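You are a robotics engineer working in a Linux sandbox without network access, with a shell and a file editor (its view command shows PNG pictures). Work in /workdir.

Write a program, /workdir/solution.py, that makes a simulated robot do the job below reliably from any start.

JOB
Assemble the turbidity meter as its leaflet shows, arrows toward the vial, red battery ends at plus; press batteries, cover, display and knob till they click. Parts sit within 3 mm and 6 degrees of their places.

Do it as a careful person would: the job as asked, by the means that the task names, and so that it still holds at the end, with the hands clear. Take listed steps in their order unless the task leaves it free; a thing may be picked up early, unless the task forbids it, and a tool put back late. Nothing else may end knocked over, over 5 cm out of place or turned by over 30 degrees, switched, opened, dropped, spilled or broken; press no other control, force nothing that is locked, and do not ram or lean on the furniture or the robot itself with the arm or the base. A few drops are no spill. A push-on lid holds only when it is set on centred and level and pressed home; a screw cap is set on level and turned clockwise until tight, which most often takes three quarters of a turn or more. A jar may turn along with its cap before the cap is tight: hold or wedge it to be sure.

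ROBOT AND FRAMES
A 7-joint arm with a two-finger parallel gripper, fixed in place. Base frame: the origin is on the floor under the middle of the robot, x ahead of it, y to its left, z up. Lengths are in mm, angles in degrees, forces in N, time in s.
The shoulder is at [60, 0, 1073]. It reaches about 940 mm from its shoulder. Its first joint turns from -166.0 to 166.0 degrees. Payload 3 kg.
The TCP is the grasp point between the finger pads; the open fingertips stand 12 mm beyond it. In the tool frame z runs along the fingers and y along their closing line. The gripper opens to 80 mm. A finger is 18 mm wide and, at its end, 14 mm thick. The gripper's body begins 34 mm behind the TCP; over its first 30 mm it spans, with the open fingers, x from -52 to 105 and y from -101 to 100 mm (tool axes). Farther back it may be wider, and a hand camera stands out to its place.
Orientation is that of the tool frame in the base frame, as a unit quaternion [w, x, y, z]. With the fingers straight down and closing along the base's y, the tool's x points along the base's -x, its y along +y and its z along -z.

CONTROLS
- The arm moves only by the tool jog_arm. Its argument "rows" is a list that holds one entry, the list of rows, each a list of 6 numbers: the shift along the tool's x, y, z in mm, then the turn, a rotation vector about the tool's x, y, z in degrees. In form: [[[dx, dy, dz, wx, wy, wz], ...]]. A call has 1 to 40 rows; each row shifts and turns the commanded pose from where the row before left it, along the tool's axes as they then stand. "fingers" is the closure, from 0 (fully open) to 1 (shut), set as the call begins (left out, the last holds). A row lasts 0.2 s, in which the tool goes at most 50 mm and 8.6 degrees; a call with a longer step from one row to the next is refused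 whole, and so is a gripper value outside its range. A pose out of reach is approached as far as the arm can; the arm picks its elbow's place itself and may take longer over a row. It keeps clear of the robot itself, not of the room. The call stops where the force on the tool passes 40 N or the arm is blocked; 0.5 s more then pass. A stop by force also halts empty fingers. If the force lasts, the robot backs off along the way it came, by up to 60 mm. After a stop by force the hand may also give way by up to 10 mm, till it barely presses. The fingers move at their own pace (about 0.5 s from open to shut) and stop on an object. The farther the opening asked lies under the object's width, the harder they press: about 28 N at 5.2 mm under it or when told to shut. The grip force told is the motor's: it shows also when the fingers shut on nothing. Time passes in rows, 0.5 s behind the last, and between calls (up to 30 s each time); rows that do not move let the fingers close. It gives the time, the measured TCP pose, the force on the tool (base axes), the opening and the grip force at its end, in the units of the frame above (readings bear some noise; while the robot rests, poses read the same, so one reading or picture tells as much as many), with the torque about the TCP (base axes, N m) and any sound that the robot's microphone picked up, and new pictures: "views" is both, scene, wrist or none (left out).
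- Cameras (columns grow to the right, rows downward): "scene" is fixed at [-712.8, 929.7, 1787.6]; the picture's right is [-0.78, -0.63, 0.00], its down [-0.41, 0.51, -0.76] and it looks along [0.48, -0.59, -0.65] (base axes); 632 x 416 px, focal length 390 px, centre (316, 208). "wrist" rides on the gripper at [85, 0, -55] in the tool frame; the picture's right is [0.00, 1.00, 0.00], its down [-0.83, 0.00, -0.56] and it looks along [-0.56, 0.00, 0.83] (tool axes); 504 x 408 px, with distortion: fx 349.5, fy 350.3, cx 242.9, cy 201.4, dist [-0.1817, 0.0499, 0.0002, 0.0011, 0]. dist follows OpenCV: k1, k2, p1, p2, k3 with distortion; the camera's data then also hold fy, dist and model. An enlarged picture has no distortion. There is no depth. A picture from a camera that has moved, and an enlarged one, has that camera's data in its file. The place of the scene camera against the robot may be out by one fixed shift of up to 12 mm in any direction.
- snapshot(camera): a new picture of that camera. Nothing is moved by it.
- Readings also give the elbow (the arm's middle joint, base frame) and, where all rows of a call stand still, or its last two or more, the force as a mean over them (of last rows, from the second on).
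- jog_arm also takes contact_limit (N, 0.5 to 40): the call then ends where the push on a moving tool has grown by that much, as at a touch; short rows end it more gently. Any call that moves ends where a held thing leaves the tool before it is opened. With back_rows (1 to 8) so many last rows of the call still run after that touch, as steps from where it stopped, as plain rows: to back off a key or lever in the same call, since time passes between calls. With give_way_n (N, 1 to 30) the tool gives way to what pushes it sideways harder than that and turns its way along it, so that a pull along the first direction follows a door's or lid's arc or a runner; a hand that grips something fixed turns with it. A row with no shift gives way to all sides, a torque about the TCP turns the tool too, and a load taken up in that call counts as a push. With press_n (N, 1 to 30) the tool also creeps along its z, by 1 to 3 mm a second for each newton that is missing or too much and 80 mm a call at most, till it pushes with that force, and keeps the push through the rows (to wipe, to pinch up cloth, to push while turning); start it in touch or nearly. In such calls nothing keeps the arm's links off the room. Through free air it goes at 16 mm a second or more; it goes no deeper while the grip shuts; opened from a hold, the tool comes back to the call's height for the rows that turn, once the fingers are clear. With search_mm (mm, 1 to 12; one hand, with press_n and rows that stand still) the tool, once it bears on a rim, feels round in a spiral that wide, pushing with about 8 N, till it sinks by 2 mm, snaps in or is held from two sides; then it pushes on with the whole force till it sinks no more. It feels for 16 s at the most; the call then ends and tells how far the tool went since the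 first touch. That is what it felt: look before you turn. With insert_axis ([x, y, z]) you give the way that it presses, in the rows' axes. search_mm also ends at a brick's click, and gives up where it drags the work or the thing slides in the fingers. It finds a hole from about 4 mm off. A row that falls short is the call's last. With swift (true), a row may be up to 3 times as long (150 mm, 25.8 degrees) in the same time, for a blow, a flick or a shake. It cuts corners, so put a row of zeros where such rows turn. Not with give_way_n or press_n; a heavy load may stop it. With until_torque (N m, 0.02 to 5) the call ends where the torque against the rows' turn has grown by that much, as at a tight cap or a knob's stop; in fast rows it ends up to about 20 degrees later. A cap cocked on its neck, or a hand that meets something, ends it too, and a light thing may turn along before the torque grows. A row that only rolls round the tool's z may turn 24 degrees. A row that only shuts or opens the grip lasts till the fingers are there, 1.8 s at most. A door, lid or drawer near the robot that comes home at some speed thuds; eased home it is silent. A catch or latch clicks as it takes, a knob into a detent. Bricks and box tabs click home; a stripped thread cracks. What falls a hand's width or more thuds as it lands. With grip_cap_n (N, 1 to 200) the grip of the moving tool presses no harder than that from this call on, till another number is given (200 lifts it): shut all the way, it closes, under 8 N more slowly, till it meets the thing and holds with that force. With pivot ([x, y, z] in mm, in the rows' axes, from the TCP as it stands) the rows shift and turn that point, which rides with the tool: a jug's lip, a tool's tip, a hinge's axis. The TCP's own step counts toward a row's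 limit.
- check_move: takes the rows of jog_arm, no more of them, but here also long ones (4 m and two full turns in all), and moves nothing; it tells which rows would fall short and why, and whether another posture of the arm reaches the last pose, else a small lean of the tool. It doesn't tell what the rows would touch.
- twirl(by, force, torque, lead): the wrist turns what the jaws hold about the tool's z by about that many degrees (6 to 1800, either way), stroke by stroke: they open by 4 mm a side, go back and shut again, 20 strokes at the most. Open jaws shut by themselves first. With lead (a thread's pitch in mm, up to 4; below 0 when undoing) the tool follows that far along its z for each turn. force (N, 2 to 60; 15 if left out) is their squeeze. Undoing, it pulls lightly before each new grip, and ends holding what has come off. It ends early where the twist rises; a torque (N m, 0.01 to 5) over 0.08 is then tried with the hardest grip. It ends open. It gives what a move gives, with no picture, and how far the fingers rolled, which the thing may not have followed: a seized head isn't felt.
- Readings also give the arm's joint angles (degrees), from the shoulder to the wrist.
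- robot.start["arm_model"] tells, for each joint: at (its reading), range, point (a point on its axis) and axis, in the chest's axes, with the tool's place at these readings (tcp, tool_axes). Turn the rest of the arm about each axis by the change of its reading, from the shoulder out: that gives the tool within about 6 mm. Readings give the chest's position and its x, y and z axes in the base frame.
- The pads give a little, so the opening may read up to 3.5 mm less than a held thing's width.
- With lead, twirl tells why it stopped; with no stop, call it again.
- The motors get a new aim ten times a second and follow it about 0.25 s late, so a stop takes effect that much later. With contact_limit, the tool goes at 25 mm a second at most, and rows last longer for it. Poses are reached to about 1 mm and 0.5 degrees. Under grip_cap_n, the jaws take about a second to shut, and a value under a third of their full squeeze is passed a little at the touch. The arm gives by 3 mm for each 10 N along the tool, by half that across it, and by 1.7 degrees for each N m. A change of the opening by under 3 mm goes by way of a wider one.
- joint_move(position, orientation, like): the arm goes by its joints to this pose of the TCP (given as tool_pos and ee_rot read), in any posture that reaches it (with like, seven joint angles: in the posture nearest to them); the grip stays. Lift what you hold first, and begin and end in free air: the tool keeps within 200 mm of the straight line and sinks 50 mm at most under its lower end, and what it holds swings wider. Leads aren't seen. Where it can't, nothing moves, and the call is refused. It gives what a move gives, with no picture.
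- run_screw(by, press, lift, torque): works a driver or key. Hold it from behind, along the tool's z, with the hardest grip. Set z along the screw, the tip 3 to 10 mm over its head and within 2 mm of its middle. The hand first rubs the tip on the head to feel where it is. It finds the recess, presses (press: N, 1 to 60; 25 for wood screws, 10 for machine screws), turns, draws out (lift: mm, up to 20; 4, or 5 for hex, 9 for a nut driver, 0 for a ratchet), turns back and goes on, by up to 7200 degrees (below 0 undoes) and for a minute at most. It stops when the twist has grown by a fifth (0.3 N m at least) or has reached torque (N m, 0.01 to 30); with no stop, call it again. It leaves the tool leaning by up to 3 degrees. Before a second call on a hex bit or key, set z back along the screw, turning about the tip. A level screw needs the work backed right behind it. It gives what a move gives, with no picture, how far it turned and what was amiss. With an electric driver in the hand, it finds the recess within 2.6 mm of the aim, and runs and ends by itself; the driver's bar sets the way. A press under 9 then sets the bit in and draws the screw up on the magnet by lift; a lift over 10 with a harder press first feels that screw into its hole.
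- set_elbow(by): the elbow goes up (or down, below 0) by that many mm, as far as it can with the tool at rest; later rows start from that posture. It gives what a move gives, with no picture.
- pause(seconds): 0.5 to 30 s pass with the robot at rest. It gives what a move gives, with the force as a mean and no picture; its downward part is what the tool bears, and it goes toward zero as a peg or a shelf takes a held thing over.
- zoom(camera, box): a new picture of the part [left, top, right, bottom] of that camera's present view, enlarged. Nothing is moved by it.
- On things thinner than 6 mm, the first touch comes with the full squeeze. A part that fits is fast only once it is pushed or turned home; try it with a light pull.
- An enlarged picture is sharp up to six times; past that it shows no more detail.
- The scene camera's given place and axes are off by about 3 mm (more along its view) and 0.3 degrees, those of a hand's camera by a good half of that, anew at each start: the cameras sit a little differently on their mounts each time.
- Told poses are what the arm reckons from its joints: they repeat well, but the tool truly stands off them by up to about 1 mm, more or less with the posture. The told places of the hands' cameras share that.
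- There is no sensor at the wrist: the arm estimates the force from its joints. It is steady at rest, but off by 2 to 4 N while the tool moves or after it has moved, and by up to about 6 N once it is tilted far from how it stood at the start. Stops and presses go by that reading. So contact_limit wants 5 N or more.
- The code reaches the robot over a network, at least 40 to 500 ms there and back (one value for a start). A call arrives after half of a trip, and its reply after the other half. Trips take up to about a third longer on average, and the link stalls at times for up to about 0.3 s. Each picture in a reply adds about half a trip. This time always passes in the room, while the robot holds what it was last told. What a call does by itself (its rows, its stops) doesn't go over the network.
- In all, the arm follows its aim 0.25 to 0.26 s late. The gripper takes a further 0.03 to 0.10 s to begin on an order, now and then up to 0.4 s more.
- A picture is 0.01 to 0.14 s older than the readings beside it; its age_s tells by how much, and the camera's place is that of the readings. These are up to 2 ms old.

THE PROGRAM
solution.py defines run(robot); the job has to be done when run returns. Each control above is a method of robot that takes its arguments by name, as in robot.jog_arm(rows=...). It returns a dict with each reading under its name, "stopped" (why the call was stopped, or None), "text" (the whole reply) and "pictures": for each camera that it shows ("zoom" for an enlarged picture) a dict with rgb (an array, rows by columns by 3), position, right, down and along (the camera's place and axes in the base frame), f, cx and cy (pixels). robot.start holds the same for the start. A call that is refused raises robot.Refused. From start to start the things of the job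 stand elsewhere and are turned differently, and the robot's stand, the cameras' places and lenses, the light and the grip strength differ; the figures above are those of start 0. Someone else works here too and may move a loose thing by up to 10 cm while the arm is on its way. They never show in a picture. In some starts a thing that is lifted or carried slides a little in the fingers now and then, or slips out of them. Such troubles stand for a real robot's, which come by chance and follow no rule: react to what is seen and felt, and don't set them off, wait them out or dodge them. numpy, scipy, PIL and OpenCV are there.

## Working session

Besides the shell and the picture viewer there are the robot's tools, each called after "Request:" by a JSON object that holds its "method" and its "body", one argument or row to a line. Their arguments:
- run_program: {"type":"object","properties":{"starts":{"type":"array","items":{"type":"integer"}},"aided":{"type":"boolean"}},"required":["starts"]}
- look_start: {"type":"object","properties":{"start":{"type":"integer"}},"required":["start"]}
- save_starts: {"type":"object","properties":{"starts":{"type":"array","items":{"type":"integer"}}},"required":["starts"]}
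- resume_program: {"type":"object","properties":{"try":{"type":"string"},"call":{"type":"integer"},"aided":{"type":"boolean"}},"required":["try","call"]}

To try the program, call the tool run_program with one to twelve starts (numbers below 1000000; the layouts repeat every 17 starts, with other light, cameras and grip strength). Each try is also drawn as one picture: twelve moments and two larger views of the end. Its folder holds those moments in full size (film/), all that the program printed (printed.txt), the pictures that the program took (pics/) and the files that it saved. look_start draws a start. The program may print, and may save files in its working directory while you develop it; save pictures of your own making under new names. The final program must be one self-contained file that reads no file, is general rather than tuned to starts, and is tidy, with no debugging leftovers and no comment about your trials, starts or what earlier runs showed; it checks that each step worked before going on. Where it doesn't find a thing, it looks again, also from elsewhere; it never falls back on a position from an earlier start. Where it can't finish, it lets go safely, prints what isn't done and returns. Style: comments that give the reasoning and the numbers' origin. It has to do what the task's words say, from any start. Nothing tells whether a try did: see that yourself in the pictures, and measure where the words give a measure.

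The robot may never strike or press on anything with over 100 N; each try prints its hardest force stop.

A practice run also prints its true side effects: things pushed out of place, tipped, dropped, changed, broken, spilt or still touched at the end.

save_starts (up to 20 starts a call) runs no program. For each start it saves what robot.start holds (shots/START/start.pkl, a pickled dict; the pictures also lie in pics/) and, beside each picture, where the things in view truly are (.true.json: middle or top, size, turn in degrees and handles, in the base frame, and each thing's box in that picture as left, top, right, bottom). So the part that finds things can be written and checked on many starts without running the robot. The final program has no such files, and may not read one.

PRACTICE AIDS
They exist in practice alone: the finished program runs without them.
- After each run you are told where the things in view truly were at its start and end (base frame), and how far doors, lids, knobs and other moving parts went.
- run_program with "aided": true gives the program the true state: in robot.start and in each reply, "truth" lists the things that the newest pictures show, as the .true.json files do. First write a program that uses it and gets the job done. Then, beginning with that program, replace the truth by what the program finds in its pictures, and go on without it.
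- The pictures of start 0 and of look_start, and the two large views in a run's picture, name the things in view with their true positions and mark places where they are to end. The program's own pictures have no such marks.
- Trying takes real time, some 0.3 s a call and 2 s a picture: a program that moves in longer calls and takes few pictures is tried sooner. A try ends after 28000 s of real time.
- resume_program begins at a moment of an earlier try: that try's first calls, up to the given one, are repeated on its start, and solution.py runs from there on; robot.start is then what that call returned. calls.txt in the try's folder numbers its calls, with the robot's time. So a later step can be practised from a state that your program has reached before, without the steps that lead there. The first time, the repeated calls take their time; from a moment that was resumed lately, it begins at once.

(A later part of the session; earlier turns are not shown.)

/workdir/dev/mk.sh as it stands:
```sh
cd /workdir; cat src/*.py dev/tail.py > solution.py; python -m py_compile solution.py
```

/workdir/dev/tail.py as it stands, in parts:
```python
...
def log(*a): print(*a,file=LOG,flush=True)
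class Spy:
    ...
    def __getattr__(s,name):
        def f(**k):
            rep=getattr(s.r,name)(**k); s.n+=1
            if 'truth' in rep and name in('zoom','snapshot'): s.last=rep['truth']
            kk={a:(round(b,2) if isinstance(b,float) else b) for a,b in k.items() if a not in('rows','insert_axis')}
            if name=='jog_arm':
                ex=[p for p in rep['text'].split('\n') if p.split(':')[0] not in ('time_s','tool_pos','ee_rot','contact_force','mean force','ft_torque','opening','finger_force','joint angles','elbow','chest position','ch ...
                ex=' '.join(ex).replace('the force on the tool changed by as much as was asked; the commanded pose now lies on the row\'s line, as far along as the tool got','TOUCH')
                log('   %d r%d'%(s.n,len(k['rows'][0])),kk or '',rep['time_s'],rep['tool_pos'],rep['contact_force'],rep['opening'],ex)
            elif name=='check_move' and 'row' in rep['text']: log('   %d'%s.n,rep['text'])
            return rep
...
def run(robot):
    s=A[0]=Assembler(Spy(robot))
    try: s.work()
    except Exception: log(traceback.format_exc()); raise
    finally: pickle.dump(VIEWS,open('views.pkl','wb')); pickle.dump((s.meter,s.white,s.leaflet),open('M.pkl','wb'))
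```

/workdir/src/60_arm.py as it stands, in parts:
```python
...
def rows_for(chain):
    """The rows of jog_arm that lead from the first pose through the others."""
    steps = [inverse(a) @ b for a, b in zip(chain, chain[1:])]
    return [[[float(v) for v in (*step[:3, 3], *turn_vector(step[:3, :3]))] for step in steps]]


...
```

Request:
{"method": "run_program", "body": {
  "starts": [1,0],
  "aided": true
}}

```text
start 1: the program crashed; ended at 68 s after 30 calls; force stops 0; side effects: none; picture: runs/012_start1/film.png
truly, at the start (base frame, mm): lamp block middle [188.0, 491.0, 758.0], turned 68.0 degrees; sensor block middle [317.0, 585.0, 758.0], turned 159.0 degrees; sensor block middle [145.0, 517.0, 758.0], turned 12.0 degrees; lens block middle [214.0, 687.0, 758.0], turned 11.0 degrees; sealed sample vial middle [521.0, 331.0, 769.0], turned -155.0 degrees; light hood middle [644.0, 340.0, 762.0], turned 125.0 degrees; battery cover middle [419.0, 305.0, 747.0], turned -88.0 degrees; display module middle [291.0, 430.0, 747.0], turned -41.0 degrees; zero knob middle [321.0, 366.0, 748.0], turned -20.0 degrees
truly, at the end (base frame, mm): lamp block middle [188.0, 491.0, 758.0], turned 68.0 degrees; sensor block middle [317.0, 585.0, 758.0], turned 159.0 degrees; sensor block middle [145.0, 517.0, 758.0], turned 12.0 degrees; lens block middle [214.0, 687.0, 758.0], turned 11.0 degrees; sealed sample vial middle [521.0, 331.0, 769.0], turned -155.0 degrees; light hood middle [644.0, 340.0, 762.0], turned 125.0 degrees; green battery middle [469.0, 197.0, 747.0], turned 118.0 degrees; green battery middle [550.0, 197.0, 747.0], turned 15.0 degrees; battery cover middle [419.0, 305.0, 747.0], turned -88.0 degrees; display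 module middle [291.0, 430.0, 747.0], turned -41.0 degrees; zero knob middle [321.0, 366.0, 748.0], turned -20.0 degrees; battery rest middle [508.0, 247.0, 743.0], turned -45.0 degrees; leaflet middle [518.0, 604.0, 873.0], turned -44.0 degrees
Traceback (most recent call last):
  File "solution.py", line 1591, in run
    try: s.work()
         ~~~~~~^^
  File "solution.py", line 1511, in work
    if self.assemble(step):
       ~~~~~~~~~~~~~^^^^^^
  File "solution.py", line 1549, in g
    try: r=f(self,*a,**k)
           ~^^^^^^^^^^^^^
  File "solution.py", line 1480, in assemble
    goal = self.fetch(step)
  File "solution.py", line 1421, in fetch
    goal = self.pick(thing, self.goals(step))
  File "solution.py", line 1338, in pick
    plan = plan_move(arm, thing, self.space(thing), goals, pitches)
  File "solution.py", line 1583, in plan_move
    r=_pm(arm,thing,space,goals,pitches); s=A[0]
  File "solution.py", line 1136, in plan_move
    if arm.can_follow(raised(pick, 80), pick, raised(pick, 80), raised(put, 60), put):
       ~~~~~~~~~~~~~~^^^^^^^^^^^^^^^^^^^^^^^^^^^^^^^^^^^^^^^^^^^^^^^^^^^^^^^^^^^^^^^^
  File "solution.py", line 998, in can_follow
    return "row" not in self.robot.check_move(rows=rows_for([self.aim, *poses]))["would fall short"]
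                        ~~~~~~~~~~~~~~~~~~~~~~~~~~~~~~~~~~~~~~~~~~~~~~~~~~~~~~~~^^^^^^^^^^^^^^^^^^^^
KeyError: 'would fall short'

start 0: the program crashed; ended at 75 s after 32 calls; force stops 0; side effects: none; picture: runs/012_start0/film.png
truly, at the start (base frame, mm): lamp block middle [658.0, 380.0, 758.0], turned -95.0 degrees; sensor block middle [367.0, 663.0, 758.0], turned -179.0 degrees; sensor block middle [422.0, 552.0, 758.0], turned -129.0 degrees; lens block middle [311.0, 573.0, 758.0], turned 133.0 degrees; sealed sample vial middle [720.0, 396.0, 769.0], turned -54.0 degrees; light hood middle [710.0, 195.0, 762.0], turned 179.0 degrees; green battery middle [733.0, 330.0, 747.0], turned 97.0 degrees; green battery middle [752.0, 277.0, 747.0], turned 35.0 degrees; battery cover middle [608.0, 324.0, 747.0], turned 28.0 degrees; display module middle [428.0, 725.0, 747.0], turned -156.0 degrees; zero knob middle [530.0, 390.0, 748.0], turned -82.0 degrees
truly, at the end (base frame, mm): lamp block middle [658.0, 380.0, 758.0], turned -95.0 degrees; sensor block middle [367.0, 663.0, 758.0], turned -179.0 degrees; sensor block middle [422.0, 552.0, 758.0], turned -129.0 degrees; lens block middle [311.0, 573.0, 758.0], turned 133.0 degrees; sealed sample vial middle [720.0, 396.0, 769.0], turned -54.0 degrees; light hood middle [710.0, 195.0, 762.0], turned 179.0 degrees; green battery middle [733.0, 330.0, 747.0], turned 97.0 degrees; green battery middle [752.0, 277.0, 747.0], turned 35.0 degrees; battery cover middle [608.0, 324.0, 747.0], turned 28.0 degrees; display module middle [428.0, 725.0, 747.0], turned -156.0 degrees; zero knob middle [530.0, 390.0, 748.0], turned -82.0 degrees; battery rest middle [685.0, 282.0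, 743.0], turned -45.0 degrees; leaflet middle [704.0, 604.0, 873.0], turned -46.0 degrees
Traceback (most recent call last):
  File "solution.py", line 1591, in run
    try: s.work()
         ~~~~~~^^
  File "solution.py", line 1511, in work
    if self.assemble(step):
       ~~~~~~~~~~~~~^^^^^^
  File "solution.py", line 1549, in g
    try: r=f(self,*a,**k)
           ~^^^^^^^^^^^^^
  File "solution.py", line 1480, in assemble
    goal = self.fetch(step)
  File "solution.py", line 1421, in fetch
    goal = self.pick(thing, self.goals(step))
  File "solution.py", line 1338, in pick
    plan = plan_move(arm, thing, self.space(thing), goals, pitches)
  File "solution.py", line 1583, in plan_move
    r=_pm(arm,thing,space,goals,pitches); s=A[0]
  File "solution.py", line 1136, in plan_move
    if arm.can_follow(raised(pick, 80), pick, raised(pick, 80), raised(put, 60), put):
       ~~~~~~~~~~~~~~^^^^^^^^^^^^^^^^^^^^^^^^^^^^^^^^^^^^^^^^^^^^^^^^^^^^^^^^^^^^^^^^
  File "solution.py", line 998, in can_follow
    return "row" not in self.robot.check_move(rows=rows_for([self.aim, *poses]))["would fall short"]
                        ~~~~~~~~~~~~~~~~~~~~~~~~~~~~~~~~~~~~~~~~~~~~~~~~~~~~~~~~^^^^^^^^^^^^^^^^^^^^
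KeyError: 'would fall short'
```

```bash
cd /workdir; python - <<'E'
s=open('src/60_arm.py').read()
s=s.replace('''return "row" not in self.robot.check_move(rows=rows_for([self.aim, *poses]))["would fall short"]''','''return "would fall short" not in self.robot.check_move(rows=rows_for([self.aim, *poses]))''')
open('src/60_arm.py','w').write(s)
s=open('dev/tail.py').read()
s=s.replace("except Exception: log(traceback.format_exc()); raise","except Exception as e: log(traceback.format_exc()); print('CRASH',repr(e))")
s=s.replace("elif name=='check_move' and 'row' in rep['text']","elif name=='check_move' and 'would fall short' in rep")
open('dev/tail.py','w').write(s)
E
sh dev/mk.sh; grep -v '^   ' runs/012_start*/log.txt | grep -E 'calib|survey' | cut -d: -f2-
```

```text
calibrated True [571.28 516.25 765.16] [-0.57  1.55 -0.43] [-0.09 -1.68 -1.82] [214.63 201.48 181.49]
survey 12 [('batt', 246, -85, -23), ('sens', -248, -41, -8), ('knob', 60, -118, -18), ('sens', -130, -81, -8), ('batt', 247, -18, -19), ('lamp', 158, -35, -8), ('cove', 163, -110, -19), ('batt', 298, -42, -19), ('hood', 325, -130, -4), ('lens', -224, -144, -8), ('disp', -249, 46, -19), ('vial', 191, 21, 3)] leaflet [ 34.06  71.41 -23.  ]
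calibrated True [394.55 480.49 765.5 ] [ 1.71  0.43 -0.79] [-0.57 -0.58 -3.41] [180.89 173.26 156.17]
survey 12 [('cove', 141, -108, -19), ('hood', 276, 76, -4), ('sens', -129, 19, -8), ('batt', 246, -86, -23), ('knob', 29, -134, -18), ('lamp', -154, -139, -8), ('disp', -37, -109, -19), ('batt', 254, -149, -19), ('sens', -202, -151, -8), ('vial', 195, -17, 3), ('batt', 310, -92, -19), ('lens', -274, 19, -8)] leaflet [  2.38  80.14 -22.99]
```

Request:
{"method": "run_program", "body": {
  "starts": [1,0],
  "aided": true
}}

```text
start 1: the program ran to its end; ended at 1033 s after 464 calls; force stops 0; side effects: tm vial is still touched; picture: runs/013_start1/film.png
truly, at the start (base frame, mm): lamp block middle [188.0, 491.0, 758.0], turned 68.0 degrees; sensor block middle [317.0, 585.0, 758.0], turned 159.0 degrees; sensor block middle [145.0, 517.0, 758.0], turned 12.0 degrees; lens block middle [214.0, 687.0, 758.0], turned 11.0 degrees; sealed sample vial middle [521.0, 331.0, 769.0], turned -155.0 degrees; light hood middle [644.0, 340.0, 762.0], turned 125.0 degrees; battery cover middle [419.0, 305.0, 747.0], turned -88.0 degrees; display module middle [291.0, 430.0, 747.0], turned -41.0 degrees; zero knob middle [321.0, 366.0, 748.0], turned -20.0 degrees
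truly, at the end (base frame, mm): sensor block middle [137.0, 519.0, 751.0], turned -72.0 degrees; sealed sample vial middle [444.0, 272.0, 809.0], turned 152.0 degrees; light hood middle [644.0, 340.0, 762.0], turned 125.0 degrees; battery cover middle [442.0, 433.0, 773.0], turned -45.0 degrees; display module middle [261.0, 431.0, 747.0], turned -45.0 degrees; zero knob middle [420.0, 494.0, 774.0], turned -32.0 degrees; battery rest middle [508.0, 247.0, 743.0], turned -45.0 degrees; leaflet middle [518.0, 604.0, 873.0], turned -44.0 degrees
Not done: display
side sensor: the part is not in the fingers; looking again.
through sensor: the part was not found; looking again.
through sensor: the part was not found; looking again.
through sensor: the part was not found; looking again.
through sensor: the part is not where it was; looking again.
through sensor: the part was not found; looking again.
through sensor: the part is not where it was; looking again.
Not done: through sensor
vial: the arm did not get there; looking again.
CRASH Setback('the arm did not get there')

start 0: the program ran to its end; ended at 498 s after 288 calls; force stops 0; side effects: none; picture: runs/013_start0/film.png
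truly, at the start (base frame, mm): lamp block middle [658.0, 380.0, 758.0], turned -95.0 degrees; sensor block middle [367.0, 663.0, 758.0], turned -179.0 degrees; sensor block middle [422.0, 552.0, 758.0], turned -129.0 degrees; lens block middle [311.0, 573.0, 758.0], turned 133.0 degrees; sealed sample vial middle [720.0, 396.0, 769.0], turned -54.0 degrees; light hood middle [710.0, 195.0, 762.0], turned 179.0 degrees; green battery middle [733.0, 330.0, 747.0], turned 97.0 degrees; green battery middle [752.0, 277.0, 747.0], turned 35.0 degrees; battery cover middle [608.0, 324.0, 747.0], turned 28.0 degrees; display module middle [428.0, 725.0, 747.0], turned -156.0 degrees; zero knob middle [530.0, 390.0, 748.0], turned -82.0 degrees
truly, at the end (base frame, mm): lamp block middle [499.0, 570.0, 766.0], turned -45.0 degrees; sensor block middle [562.0, 507.0, 766.0], turned 135.0 degrees; sensor block middle [562.0, 559.0, 766.0], turned -135.0 degrees; lens block middle [516.0, 552.0, 766.0], turned 135.0 degrees; light hood middle [534.0, 532.0, 788.0], turned 173.0 degrees; battery cover middle [619.0, 469.0, 773.0], turned -45.0 degrees; display module middle [437.0, 467.0, 747.0], turned -165.0 degrees; zero knob middle [597.0, 529.0, 774.0], turned -83.0 degrees; leaflet middle [704.0, 604.0, 873.0], turned -46.0 degrees; battery rest middle [685.0, 282.0, 743.0], turned -45.0 degrees
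Not done: display
```

```bash
cd /workdir; grep -v '^   ' runs/013_start0/log.txt | cut -c1-200 | head -120; grep -E 'search|feel|press_n|short' runs/013_start0/log.txt | cut -c1-420 | head
```

```text
calibrated True [571.34 516.26 765.52] [-0.69  1.51 -0.64] [-0.41 -1.63 -2.01] [215.48 202.37 182.21]
survey 12 [('sens', -248, -41, -8), ('batt', 246, -86, -23), ('knob', 59, -119, -18), ('sens', -130, -80, -8), ('batt', 247, -19, -19), ('cove', 162, -110, -19), ('lamp', 157, -35, -8), ('lens', -225,
===== rear battery
 plan battery [297, -43, -19] w 14 o 20 cost 3.6+4.0 yaw 170->90 lean 0->8 (19,)
 hover battery True #14 [-0.51  0.42 -0.  ] err [-0.95 -0.67 -0.38] yaw -0 tilt 9
 held #15 [-0.   -0.17 -1.36] [-0.    0.51 -0.03] err [-1.11  1.01  0.92] yaw -0 tilt 2
 meter [-1.21  0.47  0.02]
 done True err [ 1.31 -0.21 -6.48] yaw 0 tilt 2
===== front battery
 plan battery [247, -19, -19] w 14 o 26 cost 0.9+1.1 yaw 52->-90 lean 0->0 (19,)
 hover battery True #18 [-0.12  1.66  0.  ] err [ 0.06  0.31 -0.38] yaw 0 tilt 9
 held #19 [ 1.43 -0.14 -1.95] [0.   1.48 0.06] err [-1.25  1.01  1.51] yaw -0 tilt 9
 meter [0. 0. 0.]
 done True err [-0.05 -0.62 -6.48] yaw 0 tilt 13
===== cover
 plan cover [162, -110, -19] w 12 o 24 cost 0.0+0.0 yaw -17->-90 lean 0->0 (0,)
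 hover cover True #22 [0.35 1.07 0.01] err [ 0.51  0.59 -0.45] yaw -0 tilt 0
 held #23 [-2.02 -0.07 -1.97] [-0.05 -0.38 -0.11] err [ 1.96 -1.49  1.01] yaw 0 tilt 0
 meter [-0.64  0.    0.01]
 done True err [ 0.13 -0.42 -0.48] yaw 0 tilt 0
===== display
 plan none display [-250, 47, -19]
 ASIDE display
 plan display [-250, 47, -19] w 26 o 38 cost 1.9+1.3 yaw -21->-30 lean 12->12 ()
 hover display True #26 [ 0.62 -0.44  0.  ] err [ 0.22  0.46 -0.46] yaw 0 tilt 0
 held #27 [ 1.39 -0.29 -2.24] [ 0.01  0.02 -0.08] err [-0.8   0.16  0.78] yaw 0 tilt 0
 done False 
===== display
 plan none display [-60, -130, -19]
 ASIDE display
 plan display [-60, -130, -19] w 26 o 38 cost 0.0+0.0 yaw 150->150 lean 0->0 ()
 hover display True #28 [-1.05  0.74  0.  ] err [-1.   -0.66 -0.48] yaw 0 tilt 0
 held #29 [ 1.77 -0.02 -2.05] [ 0.01  0.21 -0.11] err [1.39 0.82 2.  ] yaw 0 tilt 0
 done False 
===== display
 plan none display [-60, -130, -19]
 ASIDE display
 plan display [-60, -130, -19] w 26 o 38 cost 0.0+0.0 yaw 150->150 lean 0->0 ()
 hover display True #30 [-1.11  0.06  0.  ] err [-0.06 -0.34 -0.48] yaw 0 tilt 0
 held #31 [ 1.46 -0.04 -2.03] [ 0.02  0.2  -0.17] err [0.41 0.16 1.67] yaw 0 tilt 0
 done False 
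===== display
 plan none display [-60, -130, -19]
 ASIDE display
 plan display [-60, -130, -19] w 26 o 38 cost 0.0+0.0 yaw 150->150 lean 0->0 ()
 hover display True #32 [-1.2  -0.03  0.  ] err [-0.15 -0.43 -0.48] yaw 0 tilt 0
 held #33 [ 1.57 -0.05 -2.29] [ 0.02  0.33 -0.16] err [1.15 0.26 1.41] yaw 0 tilt 0
 done False 
===== display
 plan none display [-60, -130, -19]
 ASIDE display
 plan display [-60, -130, -19] w 26 o 38 cost 0.0+0.0 yaw 150->150 lean 0->0 ()
 hover display True #34 [-1.33 -0.21  0.  ] err [-0.28  0.39 -0.48] yaw 0 tilt 0
 held #35 [ 1.68 -0.05 -2.37] [ 0.03  0.3  -0.17] err [ 0.77 -0.06  1.35] yaw 0 tilt 0
 done False 
===== display
 plan none display [-60, -130, -19]
 ASIDE display
 plan display [-60, -130, -19] w 26 o 38 cost 0.0+0.0 yaw 150->150 lean 0->0 ()
 hover display True #36 [-1.4   0.38  0.  ] err [-0.35 -0.02 -0.48] yaw 0 tilt 0
 held #37 [ 1.54 -0.03 -2.02] [ 0.06  0.49 -0.18] err [0.5  0.71 1.56] yaw 0 tilt 0
 done False 
===== knob
 plan knob [59, -119, -18] w 19 o 31 cost 0.0+0.0 yaw 2->-0 lean 0->0 (0,)
 hover knob True #38 [0.58 0.2  0.  ] err [ 0.26  0.5  -0.47] yaw 0 tilt 0
 held #39 [-1.   -0.22 -0.64] [ 0.01 -0.01 -0.  ] err [ 0.85  0.91 -0.3 ] yaw 0 tilt 0
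 meter [-0.36  0.63  0.03]
 done True err [ 0.14  0.37 -0.48] yaw 0 tilt 0
===== lens
 plan lens block [-225, -144, -8] w 12 o 24 cost 0.0+0.0 yaw -2->-0 lean 0->0 (0,)
 hover lens block True #42 [0.96 0.53 0.  ] err [ 0.5   0.62 -0.47] yaw -0 tilt 0
 held #43 [ 0.63 -0.16 -1.54] [ 0.01  0.12 -0.01] err [0.03 0.69 1.13] yaw 0 tilt 0
 meter [1.   0.22 0.02]
 done True err [-0.28 -0.03 -0.48] yaw -180 tilt 0
===== lamp
 plan lamp block [157, -35, -8] w 22 o 34 cost 1.6+0.0 yaw 40->90 lean 0->0 (0,)
 hover lamp block True #46 [0.18 0.72 0.  ] err [ 0.23  1.2  -0.45] yaw -0 tilt 0
 held #47 [ 0.58 -0.34 -1.57] [ 0.52  1.77 -0.22] err [0.5  0.57 0.75] yaw 0 tilt 1
 meter [ 0.67 -0.35  0.01]
 done True err [-1.15 -0.2  -0.48] yaw 0 tilt 0
===== side sensor
 plan sensor block [-130, -80, -8] w 22 o 34 cost 0.0+2.4 yaw 6->0 lean 0->0 (8,)
 hover sensor block True #50 [0.76 0.76 0.  ] err [ 1.09  0.31 -0.45] yaw 0 tilt 0
 held #51 [ 0.82 -0.11 -1.32] [-0.07  1.66  0.02] err [ 0.64 -0.56  0.57] yaw 0 tilt 0
 meter [ 0.66 -0.41  0.01]
 done True err [-0.68  0.17 -0.48] yaw 0 tilt 0
===== through sensor
 plan sensor block [-248, -41, -8] w 22 o 34 cost 1.6+0.0 yaw 46->0 lean 0->0 (0,)
 hover sensor block True #54 [0.36 0.28 0.  ] err [ 0.24  0.19 -0.47] yaw -0 tilt 0
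 held #55 [ 0.36 -0.17 -1.4 ] [-0.17  1.71  0.05] err [ 0.27 -0.14  0.89] yaw -0 tilt 0
 meter [0.37 0.32 0.01]
 done True err [-0.61 -0.58 -0.48] yaw 0 tilt 0
===== vial
 plan vial [190, 20, 3] w 24 o 36 cost 0.0+0.0 yaw 38->45 lean 0->0 (0,)
 hover vial True #58 [-0.54  0.45  0.  ] err [-0.2   0.97 -0.47] yaw 0 tilt 0
 held #59 [-1.97 -0.07  0.02] [-0.   -2.38 -0.  ] err [-0.2   2.81 -0.58] yaw 0 tilt 0
 meter [0.3  0.18 0.  ]
 done True err [-1.02  0.76  2.52] yaw 0 tilt 0
===== hood
 plan hood [325, -130, -4] w 35 o 47 cost 0.0+0.0 yaw 80->75 lean 0->0 (0,)
 hover hood True #62 [0.5  0.64 0.  ] err [-0.11  0.02 -0.48] yaw 0 tilt 0
 held #63 [ 0.23 -0.11 -1.58] [ 0.   -0.59  0.  ] err [ 0.58 -0.3   0.73] yaw 0 tilt 0
 meter [0.2  0.25 0.01]
 done True err [ 0.98  0.76 -0.48] yaw 0 tilt 0
   16 r30  34.2 [580.2, 526.2, 892.1] [-1.2, -0.8, 0.0] 80.1 out of reach, approached as far as the arm can: row 26 (row 26: the arm is stretched; short by 1.0 mm and 3.0 degrees)
   90 r3 {'press_n': 20, 'search_mm': 3.5} 176.8 [619.0, 468.7, 783.1] [0.6, -1.5, 0.8] 11.2 the tool went since the first touch: [1.3, -2.4, 0.3] heard: snap stopped in row 3: it sank and bears again, or is held from two sides; the commanded pose is now the measured one
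   198 r3 {'press_n': 9, 'search_mm': 3.5} 354.2 [516.5, 552.4, 780.8] [-1.0, -0.3, -0.4] 11.4 the tool went since the first touch: [0.0, -0.5, -16.9] stopped in row 3: it sank and bears again, or is held from two sides; the commanded pose is now the measured one
   232 r3 {'press_n': 9, 'search_mm': 3.5} 407.7 [562.0, 559.1, 781.5] [-0.1, -1.1, -0.1] 21.4 the tool went since the first touch: [0.0, -1.0, -17.0] stopped in row 3: it sank and bears again, or is held from two sides; the commanded pose is now the measured one
   269 r3 {'press_n': 9, 'search_mm': 3.5} 465.0 [536.0, 534.3, 796.6] [-2.4, -0.1, 0.0] 23.3 the tool went since the first touch: [0.3, 1.6, -19.8] stopped in row 3: it sank and bears again, or is held from two sides; the commanded pose is now the measured one
```

```bash
cd /workdir; grep -v '^   ' runs/013_start1/log.txt | grep -vE '^ meter|^ done False' | cut -c1-170 | awk '/===== display/{n++} !(n>2 && /display/ && !/knob/) && !(n>2 && n<7 && /held/ && !k) {print} /===== knob/{k=1}' | head -90; grep -E 'press_n|short|left|out of|fingers.*stopped' runs/013_start1/log.txt | cut -c1-330 | head -14
```

```text
calibrated True [394.57 480.57 765.  ] [ 1.95  0.49 -0.86] [-0.47 -0.28 -2.78] [182.51 174.86 157.7 ]
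survey 12 [('batt', 246, -87, -23), ('cove', 141, -108, -19), ('sens', -129, 18, -8), ('hood', 276, 75, -4), ('knob', 29, -134, -18), ('lamp', -153, -140, -8), ('disp', -
===== rear battery
 plan battery [254, -150, -19] w 14 o 20 cost 7.9+1.1 yaw 73->-90 lean 0->0 (19,)
 hover battery True #13 [-0.06  1.89 -0.  ] err [-0.21  0.27 -0.9 ] yaw 0 tilt 9
 plan battery [252, -149, -19] w 50 o 62 cost 8.0+1.1 yaw 163->0 lean 0->0 (19,)
 hover battery True #14 [-0.61 -1.16  0.  ] err [-0.83 -0.89 -0.9 ] yaw -0 tilt 9
 held #15 [ 0.1   0.58 -0.78] [ 0.09  0.13 -0.06] err [ 0.05  0.46 -0.13] yaw -1 tilt 9
 done True err [ 0.62 -0.78 -7.  ] yaw 0 tilt 9
===== front battery
 plan battery [310, -93, -19] w 14 o 26 cost 0.0+1.1 yaw -30->-90 lean 0->0 (19,)
 hover battery True #18 [ 0.84  1.01 -0.01] err [ 0.33  0.11 -0.9 ] yaw 1 tilt 9
 held #19 [ 0.57 -0.1  -2.62] [-0.    0.73 -0.06] err [-0.68 -0.05  0.71] yaw 0 tilt 13
 done True err [ 0.3  -0.22 -7.  ] yaw 0 tilt 16
===== cover
 plan cover [141, -108, -19] w 30 o 42 cost 0.0+0.0 yaw -43->0 lean 0->0 (0,)
 hover cover True #22 [0.42 1.01 0.01] err [ 0.08  0.08 -0.94] yaw -180 tilt 0
 held #23 [-1.92 -0.02  1.37] [ 0.11  1.44 -0.14] err [1.83 0.97 0.56] yaw 180 tilt 0
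 done True err [ 0.46  0.   -1.  ] yaw 0 tilt 0
===== display
 plan none display [-37, -110, -19]
 ASIDE display
 plan display [-37, -110, -19] w 44 o 56 cost 0.0+0.2 yaw 184->180 lean 0->0 ()
 hover display True #26 [-0.3   0.64  0.  ] err [-0.46 -0.52 -0.98] yaw -0 tilt 0
 held #27 [ 1.06 -0.02 -1.71] [0.   0.43 0.03] err [0.67 0.33 0.51] yaw 0 tilt 0
===== display
 plan none display [-60, -130, -19]
 ASIDE display
 plan display [-60, -130, -19] w 44 o 56 cost 0.0+0.0 yaw 0->0 lean 0->0 ()
 hover display True #28 [-0.02  0.95  0.  ] err [ 0.36  0.57 -0.99] yaw -0 tilt 0
 held #29 [ 1.27 -0.11 -2.44] [ 0.09  1.1  -0.08] err [-0.66 -1.08  1.02] yaw 0 tilt 0
===== knob
 plan knob [29, -134, -18] w 19 o 31 cost 0.0+0.0 yaw 38->45 lean 0->0 (0,)
 hover knob True #38 [0.42 0.99 0.  ] err [ 0.03 -0.36 -0.99] yaw 0 tilt 0
 held #39 [-0.94 -0.11 -0.64] [-0.    0.29 -0.  ] err [-0.25  0.86  0.13] yaw 0 tilt 0
 done True err [ 0.33 -0.26 -1.  ] yaw 0 tilt 0
===== lens
 plan lens block [-274, 19, -8] w 26 o 38 cost 1.6+0.0 yaw 144->90 lean 0->0 (0,)
 hover lens block True #42 [-0.02 -0.31  0.  ] err [-0.67  0.11 -0.99] yaw 0 tilt 0
 held #43 [ 0.36 -0.09 -1.45] [0.01 0.22 0.  ] err [-0.34 -0.52  0.17] yaw 0 tilt 0
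 done True err [-0.13  0.16 -1.  ] yaw 1 tilt 0
===== lamp
 plan lamp block [-153, -140, -8] w 22 o 28 cost 5.2+0.0 yaw 203->90 lean 0->0 (0,)
 hover lamp block True #46 [0.39 0.2  0.  ] err [-0.36 -1.2  -0.98] yaw 0 tilt 0
 held #47 [ 0.34 -0.12 -0.  ] [ 0.07  1.44 -0.05] err [-0.75  0.07  0.32] yaw -0 tilt 0
 done True err [-1.05 -0.05 -1.  ] yaw 0 tilt 0
===== side sensor
 plan sensor block [-202, -151, -8] w 22 o 34 cost 0.0+2.4 yaw 147->0 lean 0->0 (8,)
 hover sensor block True #50 [-0.11  0.8   0.  ] err [-0.17 -0.1  -0.98] yaw 0 tilt 0
!! SETBACK in assemble the part is not in the fingers
survey 5 [('batt', 246, -86, -23), ('hood', 276, 75, -4), ('sens', -129, 18, -8), ('disp', -60, -130, -19), ('vial', 195, -17, 3)] leaflet [  1.61  79.56 -22.99]
===== side sensor
 plan none sensor block [-129, 18, -8]
 ASIDE sensor block
 plan sensor block [-129, 18, -8] w 22 o 34 cost 6.9+0.6 yaw -66->-60 lean 24->24 ()
 hover sensor block True #64 [ 0.68 -0.07  0.  ] err [-0.09 -0.74 -0.91] yaw -0 tilt 0
 held #65 [ 0.45 -0.14 -1.84] [ 0.03  1.13 -0.04] err [-1.17  0.38  0.51] yaw 0 tilt 0
===== side sensor
 plan sensor block [-140, -110, -8] w 22 o 34 cost 0.0+2.4 yaw -60->0 lean 0->0 (8,)
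 hover sensor block True #66 [ 1.03 -0.07  0.  ] err [ 0.75 -0.89 -0.99] yaw 0 tilt 0
 held #67 [ 1.05 -0.1  -1.68] [ 0.04 -0.15 -0.01] err [ 0.24 -0.24  1.07] yaw 0 tilt 0
 done True err [-0.55  0.46 -1.  ] yaw 0 tilt 0
===== through sensor
!! SETBACK in assemble the part was not found
survey 4 [('batt', 246, -86, -23), ('hood', 277, 76, -4), ('disp', -60, -130, -19), ('vial', 195, -17, 3)] leaflet [  1.61  79.56 -22.99]
===== through sensor
!! SETBACK in assemble the part was not found
survey 4 [('hood', 276, 75, -4), ('batt', 246, -86, -23), ('disp', -60, -130, -19), ('vial', 195, -17, 3)] leaflet [  1.61  79.56 -22.99]
===== through sensor
!! SETBACK in assemble the part was not found
survey 5 [('hood', 276, 75, -4), ('batt', 246, -86, -23), ('disp', -60, -129, -19), ('vial', 195, -17, 3), ('sens', -207, -152, -8)] leaflet [  1.61  79.56 -22.99]
===== through sensor
 plan sensor block [-207, -152, -8] w 22 o 34 cost 1.6+0.0 yaw 220->180 lean 0->0 (0,)
 hover sensor block False #109 [0. 0. 0.] err [ 3.66 -0.72  6.  ] yaw -113 tilt 90
!! SETBACK in assemble the part is not where it was
survey 4 [('batt', 246, -87, -23), ('hood', 276, 75, -4), ('disp', -60, -129, -19), ('vial', 195, -17, 3)] leaflet [  1.61  79.56 -22.99]
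===== through sensor
!! SETBACK in assemble the part was not found
survey 5 [('hood', 276, 75, -4), ('batt', 246, -87, -23), ('disp', -60, -130, -19), ('vial', 195, -17, 3), ('sens', -206, -152, -8)] leaflet [  1.61  79.56 -22.99]
===== through sensor
 plan sensor block [-206, -152, -8] w 22 o 34 cost 1.6+0.0 yaw 221->180 lean 0->0 (0,)
 hover sensor block False #136 [0. 0. 0.] err [ 3.78 -0.93  6.  ] yaw -112 tilt 90
!! SETBACK in assemble the part is not where it was
survey 5 [('hood', 276, 75, -4), ('batt', 246, -86, -23), ('disp', -60, -130, -19), ('vial', 195, -17, 3), ('sens', -207, -152, -8)] leaflet [  1.61  79.56 -22.99]
===== vial
 plan vial [195, -17, 3] w 24 o 36 cost 0.0+0.0 yaw 56->60 lean 0->0 (0,)
 hover vial True #150 [0.65 0.59 0.  ] err [ 0.42  0.37 -0.96] yaw 0 tilt 0
!! SETBACK in assemble the arm did not get there
Traceback (most recent call last):
  File "solution.py", line 1511, in work
   223 r30  385.2 [217.3, 519.0, 835.5] [2.5, -0.7, 0.2] 0.0 stopped in row 12: the held thing left the tool; the commanded pose is now the measured one
```

```bash
cd /workdir && wc -l src/*.py dev/*.py && cat src/10_geometry.py src/20_models.py
```

```text
  144 src/10_geometry.py
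   91 src/20_models.py
  135 src/30_view.py
  117 src/40_meter.py
  397 src/50_parts.py
  137 src/60_arm.py
  137 src/70_plan.py
  364 src/80_job.py
   51 dev/cal.py
   36 dev/env.py
   49 dev/exp0.py
   64 dev/exp1.py
   26 dev/geo.py
   16 dev/lg.py
   39 dev/lib0.py
   13 dev/mont.py
   12 dev/ov.py
   10 dev/sv.py
   21 dev/t.py
   71 dev/tail.py
 1930 total
"""Assemble the turbidity meter in the order of its leaflet.

The hand camera finds the meter, calibrates itself on the meter's sockets and maps the loose
parts. Each part is then measured close up, gripped where a collision model of the hand allows,
measured again in the fingers, lined up with its place, put in, pressed where it has to click,
and checked in a picture.

Lengths are in mm, angles in degrees, forces in N. Poses are 4 x 4 matrices in the robot's base
frame unless a name says otherwise. The meter's frame has its origin in the middle of the
housing's top, x toward the battery bay, y toward the leaflet and z up. A part's frame has its
origin in the middle of the part and the meter's axes when the part is in place (the 90-degree
and the straight-through sensor are turned). All sizes were measured in enlarged pictures.
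"""
import itertools
import math

import cv2
import numpy as np
from scipy.ndimage import map_coordinates
from scipy.optimize import least_squares
from scipy.spatial.transform import Rotation

# ---------------------------------------------------------------------------------------------
# Geometry
# ---------------------------------------------------------------------------------------------

UP = np.array([0.0, 0.0, 1.0])


def turn(x=0.0, y=0.0, z=0.0):
    """The rotation matrix of a rotation vector."""
    return Rotation.from_rotvec([x, y, z], degrees=True).as_matrix()


def turn_vector(rotation):
    return Rotation.from_matrix(rotation).as_rotvec(degrees=True)


def pose(position=(0, 0, 0), rotation=np.eye(3)):
    matrix = np.eye(4)
    matrix[:3, :3], matrix[:3, 3] = rotation, position
    return matrix


def inverse(matrix):
    return pose(-matrix[:3, :3].T @ matrix[:3, 3], matrix[:3, :3].T)


def apply(matrix, points):
    return np.asarray(points, float) @ matrix[:3, :3].T + matrix[:3, 3]


def shifted(matrix, by):
    return pose(matrix[:3, 3] + by, matrix[:3, :3])


def raised(matrix, by):
    return shifted(matrix, UP * by)


def heading(vector):
    return math.degrees(math.atan2(vector[1], vector[0]))


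def wrap(angle):
    return (angle + 180.0) % 360.0 - 180.0


def angle_between(a, b):
    cosine = np.dot(a, b) / (np.linalg.norm(a) * np.linalg.norm(b))
    return math.degrees(math.acos(np.clip(cosine, -1, 1)))


def rectangle(x, y, width, depth):
    """Corners, counterclockwise."""
    return np.array([[-1, -1], [1, -1], [1, 1], [-1, 1]]) * [width / 2, depth / 2] + [x, y]


def circle(x, y, diameter, count=48):
    angles = np.linspace(0, 2 * np.pi, count, endpoint=False)
    return np.c_[np.cos(angles), np.sin(angles)] * diameter / 2 + [x, y]


def at_height(outline, z):
    return np.c_[outline, np.full(len(outline), float(z))]


def along_outline(corners, spacing, lengths=None):
    """Evenly spaced points on a closed polygon, and the number of the side each lies on."""
    sides = np.roll(corners, -1, axis=0) - corners
    lengths = np.linalg.norm(sides, axis=1) if lengths is None else lengths
    ends = np.cumsum(lengths)
    count = max(4, int(ends[-1] / spacing))
    places = (np.arange(count) + 0.5) * ends[-1] / count
    side = np.searchsorted(ends, places)
    share = 1 - (ends[side] - places) / lengths[side]
    return corners[side] + share[:, None] * sides[side], side


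class Box:
    """A solid box. Its edges may be rounded, which draws its outline in a little."""

    def __init__(self, centre, size, colour=None, rounding=0.0):
        self.centre, self.half, self.colour = np.array(centre, float), np.array(size) / 2, colour
        signs = np.array(list(itertools.product((-1, 1), repeat=3)))
        ball = np.array([d for d in itertools.product((0, 1, 2), repeat=3) if any(d)], float)
        ball = np.unique(np.round(ball / np.linalg.norm(ball, axis=1)[:, None], 6), axis=0)
        corner = self.half - rounding + rounding * ball if rounding else self.half[None]
        self.vertices = (signs[:, None] * corner[None]).reshape(-1, 3) + self.centre

    def distance(self, points):
        """Signed distance from the surface."""
        over = np.abs(points - self.centre) - self.half
        return np.linalg.norm(np.maximum(over, 0), axis=-1) + np.minimum(over.max(axis=-1), 0)

    def surface(self, spacing):
        lines = [np.linspace(-h, h, math.ceil(2 * h / spacing) + 1) for h in self.half]
        grid = np.stack(np.meshgrid(*lines), axis=-1).reshape(-1, 3)
        return grid[(np.abs(grid) > self.half - 1e-6).any(axis=1)] + self.centre


class Cylinder:
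    """A solid cylinder that reaches from low to high along one of the axes."""

    def __init__(self, diameter, low, high, colour=None, axis=2):
        self.radius, self.low, self.high, self.colour = diameter / 2, low, high, colour
        self.axis = axis
        self.vertices = self.rings((low, high), 48)

    def rings(self, levels, count):
        points = np.vstack([at_height(circle(0, 0, 2 * self.radius, count), z) for z in levels])
        return np.roll(points, self.axis + 1, axis=1)

    def distance(self, points):
        local = np.roll(points, -self.axis - 1, axis=-1)
        radial = np.hypot(local[..., 0], local[..., 1]) - self.radius
        axial = np.maximum(self.low - local[..., 2], local[..., 2] - self.high)
        return (np.hypot(np.maximum(radial, 0), np.maximum(axial, 0))
                + np.minimum(np.maximum(radial, axial), 0))

    def surface(self, spacing):
        levels = np.linspace(self.low, self.high, math.ceil((self.high - self.low) / spacing) + 1)
        return self.rings(levels, math.ceil(2 * np.pi * self.radius / spacing))


# ---------------------------------------------------------------------------------------------
# The meter and its parts
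# ---------------------------------------------------------------------------------------------

HOUSING = (213.9, 96.8)
HOUSING_HEIGHT = 26.0
TABLE_HEIGHT = 740.0            # only the first guess; the height is fitted with the meter's pose
SOCKET_DEPTH = 18.0
# The openings in the housing's top. The sockets are 0.6 mm wider on each side than their parts.
OPENINGS = {
    "bay": rectangle(67.5, 0.0, 53.2, 62.6),
    "lens": rectangle(-64.6, -14.0, 13.2, 27.3),
    "lamp": rectangle(-89.85, -14.0, 23.25, 23.25),
    "side sensor": rectangle(-37.4, 23.3, 23.25, 23.25),
    "through sensor": rectangle(-0.1, -14.0, 23.25, 23.25),
    "vial": circle(-37.4, -14.0, 26.5),
}
HEADER = Box((-80.0, 28.5, 2.5), (24.0, 4.6, 5.0))      # takes the display
SHAFT = Box((9.0, 27.5, 4.0), (6.0, 6.0, 8.0))          # takes the knob
ARROW = np.array([[-8, -2.35], [0.2, -2.35], [0.2, -7.1], [9, 0], [0.2, 7.1], [0.2, 2.35],
                  [-8, 2.35]])


class Kind:
    """One kind of part: its convex solids and the marks printed on its top."""

    def __init__(self, name, solids, marks=(), period=360, depths=(14, 10)):
        self.name, self.solids, self.marks = name, solids, marks
        self.depths = depths        # how far below its top the fingertips may reach, best first
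        self.period = period        # the turn about its z that leaves it the same; 0 if round
        self.vertices = np.vstack([solid.vertices for solid in solids])
        self.size = np.ptp(self.vertices, axis=0)

    def seen_from(self, eye):
        """The solids that show in a picture, the nearest first."""
        return sorted((s for s in self.solids if s.colour), key=lambda solid: solid.distance(eye))


def arrow_block(name, colour):
    return Kind(name, [Box((0, 0, 0), (22, 22, 36), colour, 1.0)],
                [(at_height(ARROW, 18), "white")])


BATTERY = Kind("battery", [Cylinder(14.2, -25, 11.7, "green", axis=0),
                           Cylinder(14.2, 11.7, 25, "red", axis=0)], depths=(12,))
COVER = Kind("cover", [Box((0, 0, -5.6), (62, 72, 2.8), "grey", 0.6),
                       Box((0, 0, 1.4), (30, 12, 11.2), "grey", 1.0)], period=180, depths=(8.5,))
DISPLAY = Kind("display", [Box((0, 0, 0), (44, 26, 14), "teal", 0.7)],
               [(at_height(rectangle(0, 0, 42.6, 24.6), 7), "black"),
                (at_height(rectangle(0, 3.15, 37.4, 12.9), 7), "screen")], depths=(11,))
KNOB = Kind("knob", [Cylinder(19.3, -8, 8, "orange")], period=0, depths=(12.5,))
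LENS = Kind("lens block", [Box((0, 0, 0), (12, 26, 36), "yellow", 1.0)], period=180)
LAMP = arrow_block("lamp block", "red")
SENSOR = arrow_block("sensor block", "blue")
# The vial's glass hardly shows; the sample in it and the cap do.
VIAL = Kind("vial", [Cylinder(24.4, -29, 17), Cylinder(21.8, -27, 11.2, "sample"),
                     Cylinder(23.0, 16.5, 28.8, "white")], period=0, depths=(19,))
HOOD = Kind("hood", [Cylinder(35, -22, 22, "black")], period=0, depths=(19,))
REST = Kind("battery rest", [Box((0, 0, -1), (32, 72, 4), "grey")], period=180)

# The leaflet's sheet, in a frame in the middle of its lower edge with z up along the sheet.
LEAFLET = Kind("leaflet", [Box((0, 0, 161.5), (420, 0.2, 323), "paper")])
LEAFLET_LEAN = 35.0


class Step:
    """One part's place in the meter, and the way into it."""

    def __init__(self, name, kind, place, yaw=0, entry=SOCKET_DEPTH, drops=(0,), clicks=False):
        self.name, self.kind, self.place = name, kind, pose(place, turn(z=yaw))
        self.entry = entry          # the height above its place at which the part first meets the meter
        self.drops = drops          # the heights above its place at which it may be let go
        self.clicks = clicks


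# The leaflet's order. The bay is too narrow for the fingers, so a battery is let go with the
# fingertips just above the housing. A block that is 11 mm deep in its socket slides home by itself.
STEPS = [
    Step("rear battery", BATTERY, (67.5, 13, -9), entry=16, drops=(15.5, 19), clicks=True),
    Step("front battery", BATTERY, (67.5, -13, -9), entry=16, drops=(15.5, 19), clicks=True),
    Step("cover", COVER, (67.5, 0, 7), entry=4, clicks=True),
    Step("display", DISPLAY, (-80, 28.5, 7), entry=5, clicks=True),
    Step("knob", KNOB, (9, 27.5, 8), entry=8, clicks=True),
    Step("lens", LENS, (-64.6, -14, 0), drops=(0, 8)),
    Step("lamp", LAMP, (-89.85, -14, 0), drops=(0, 8)),
    Step("side sensor", SENSOR, (-37.4, 23.3, 0), -90, drops=(0, 8)),
    Step("through sensor", SENSOR, (-0.1, -14, 0), 180, drops=(0, 8)),
    Step("vial", VIAL, (-37.4, -14, 11)),
    Step("hood", HOOD, (-37.4, -14, 22), entry=40),
]
```

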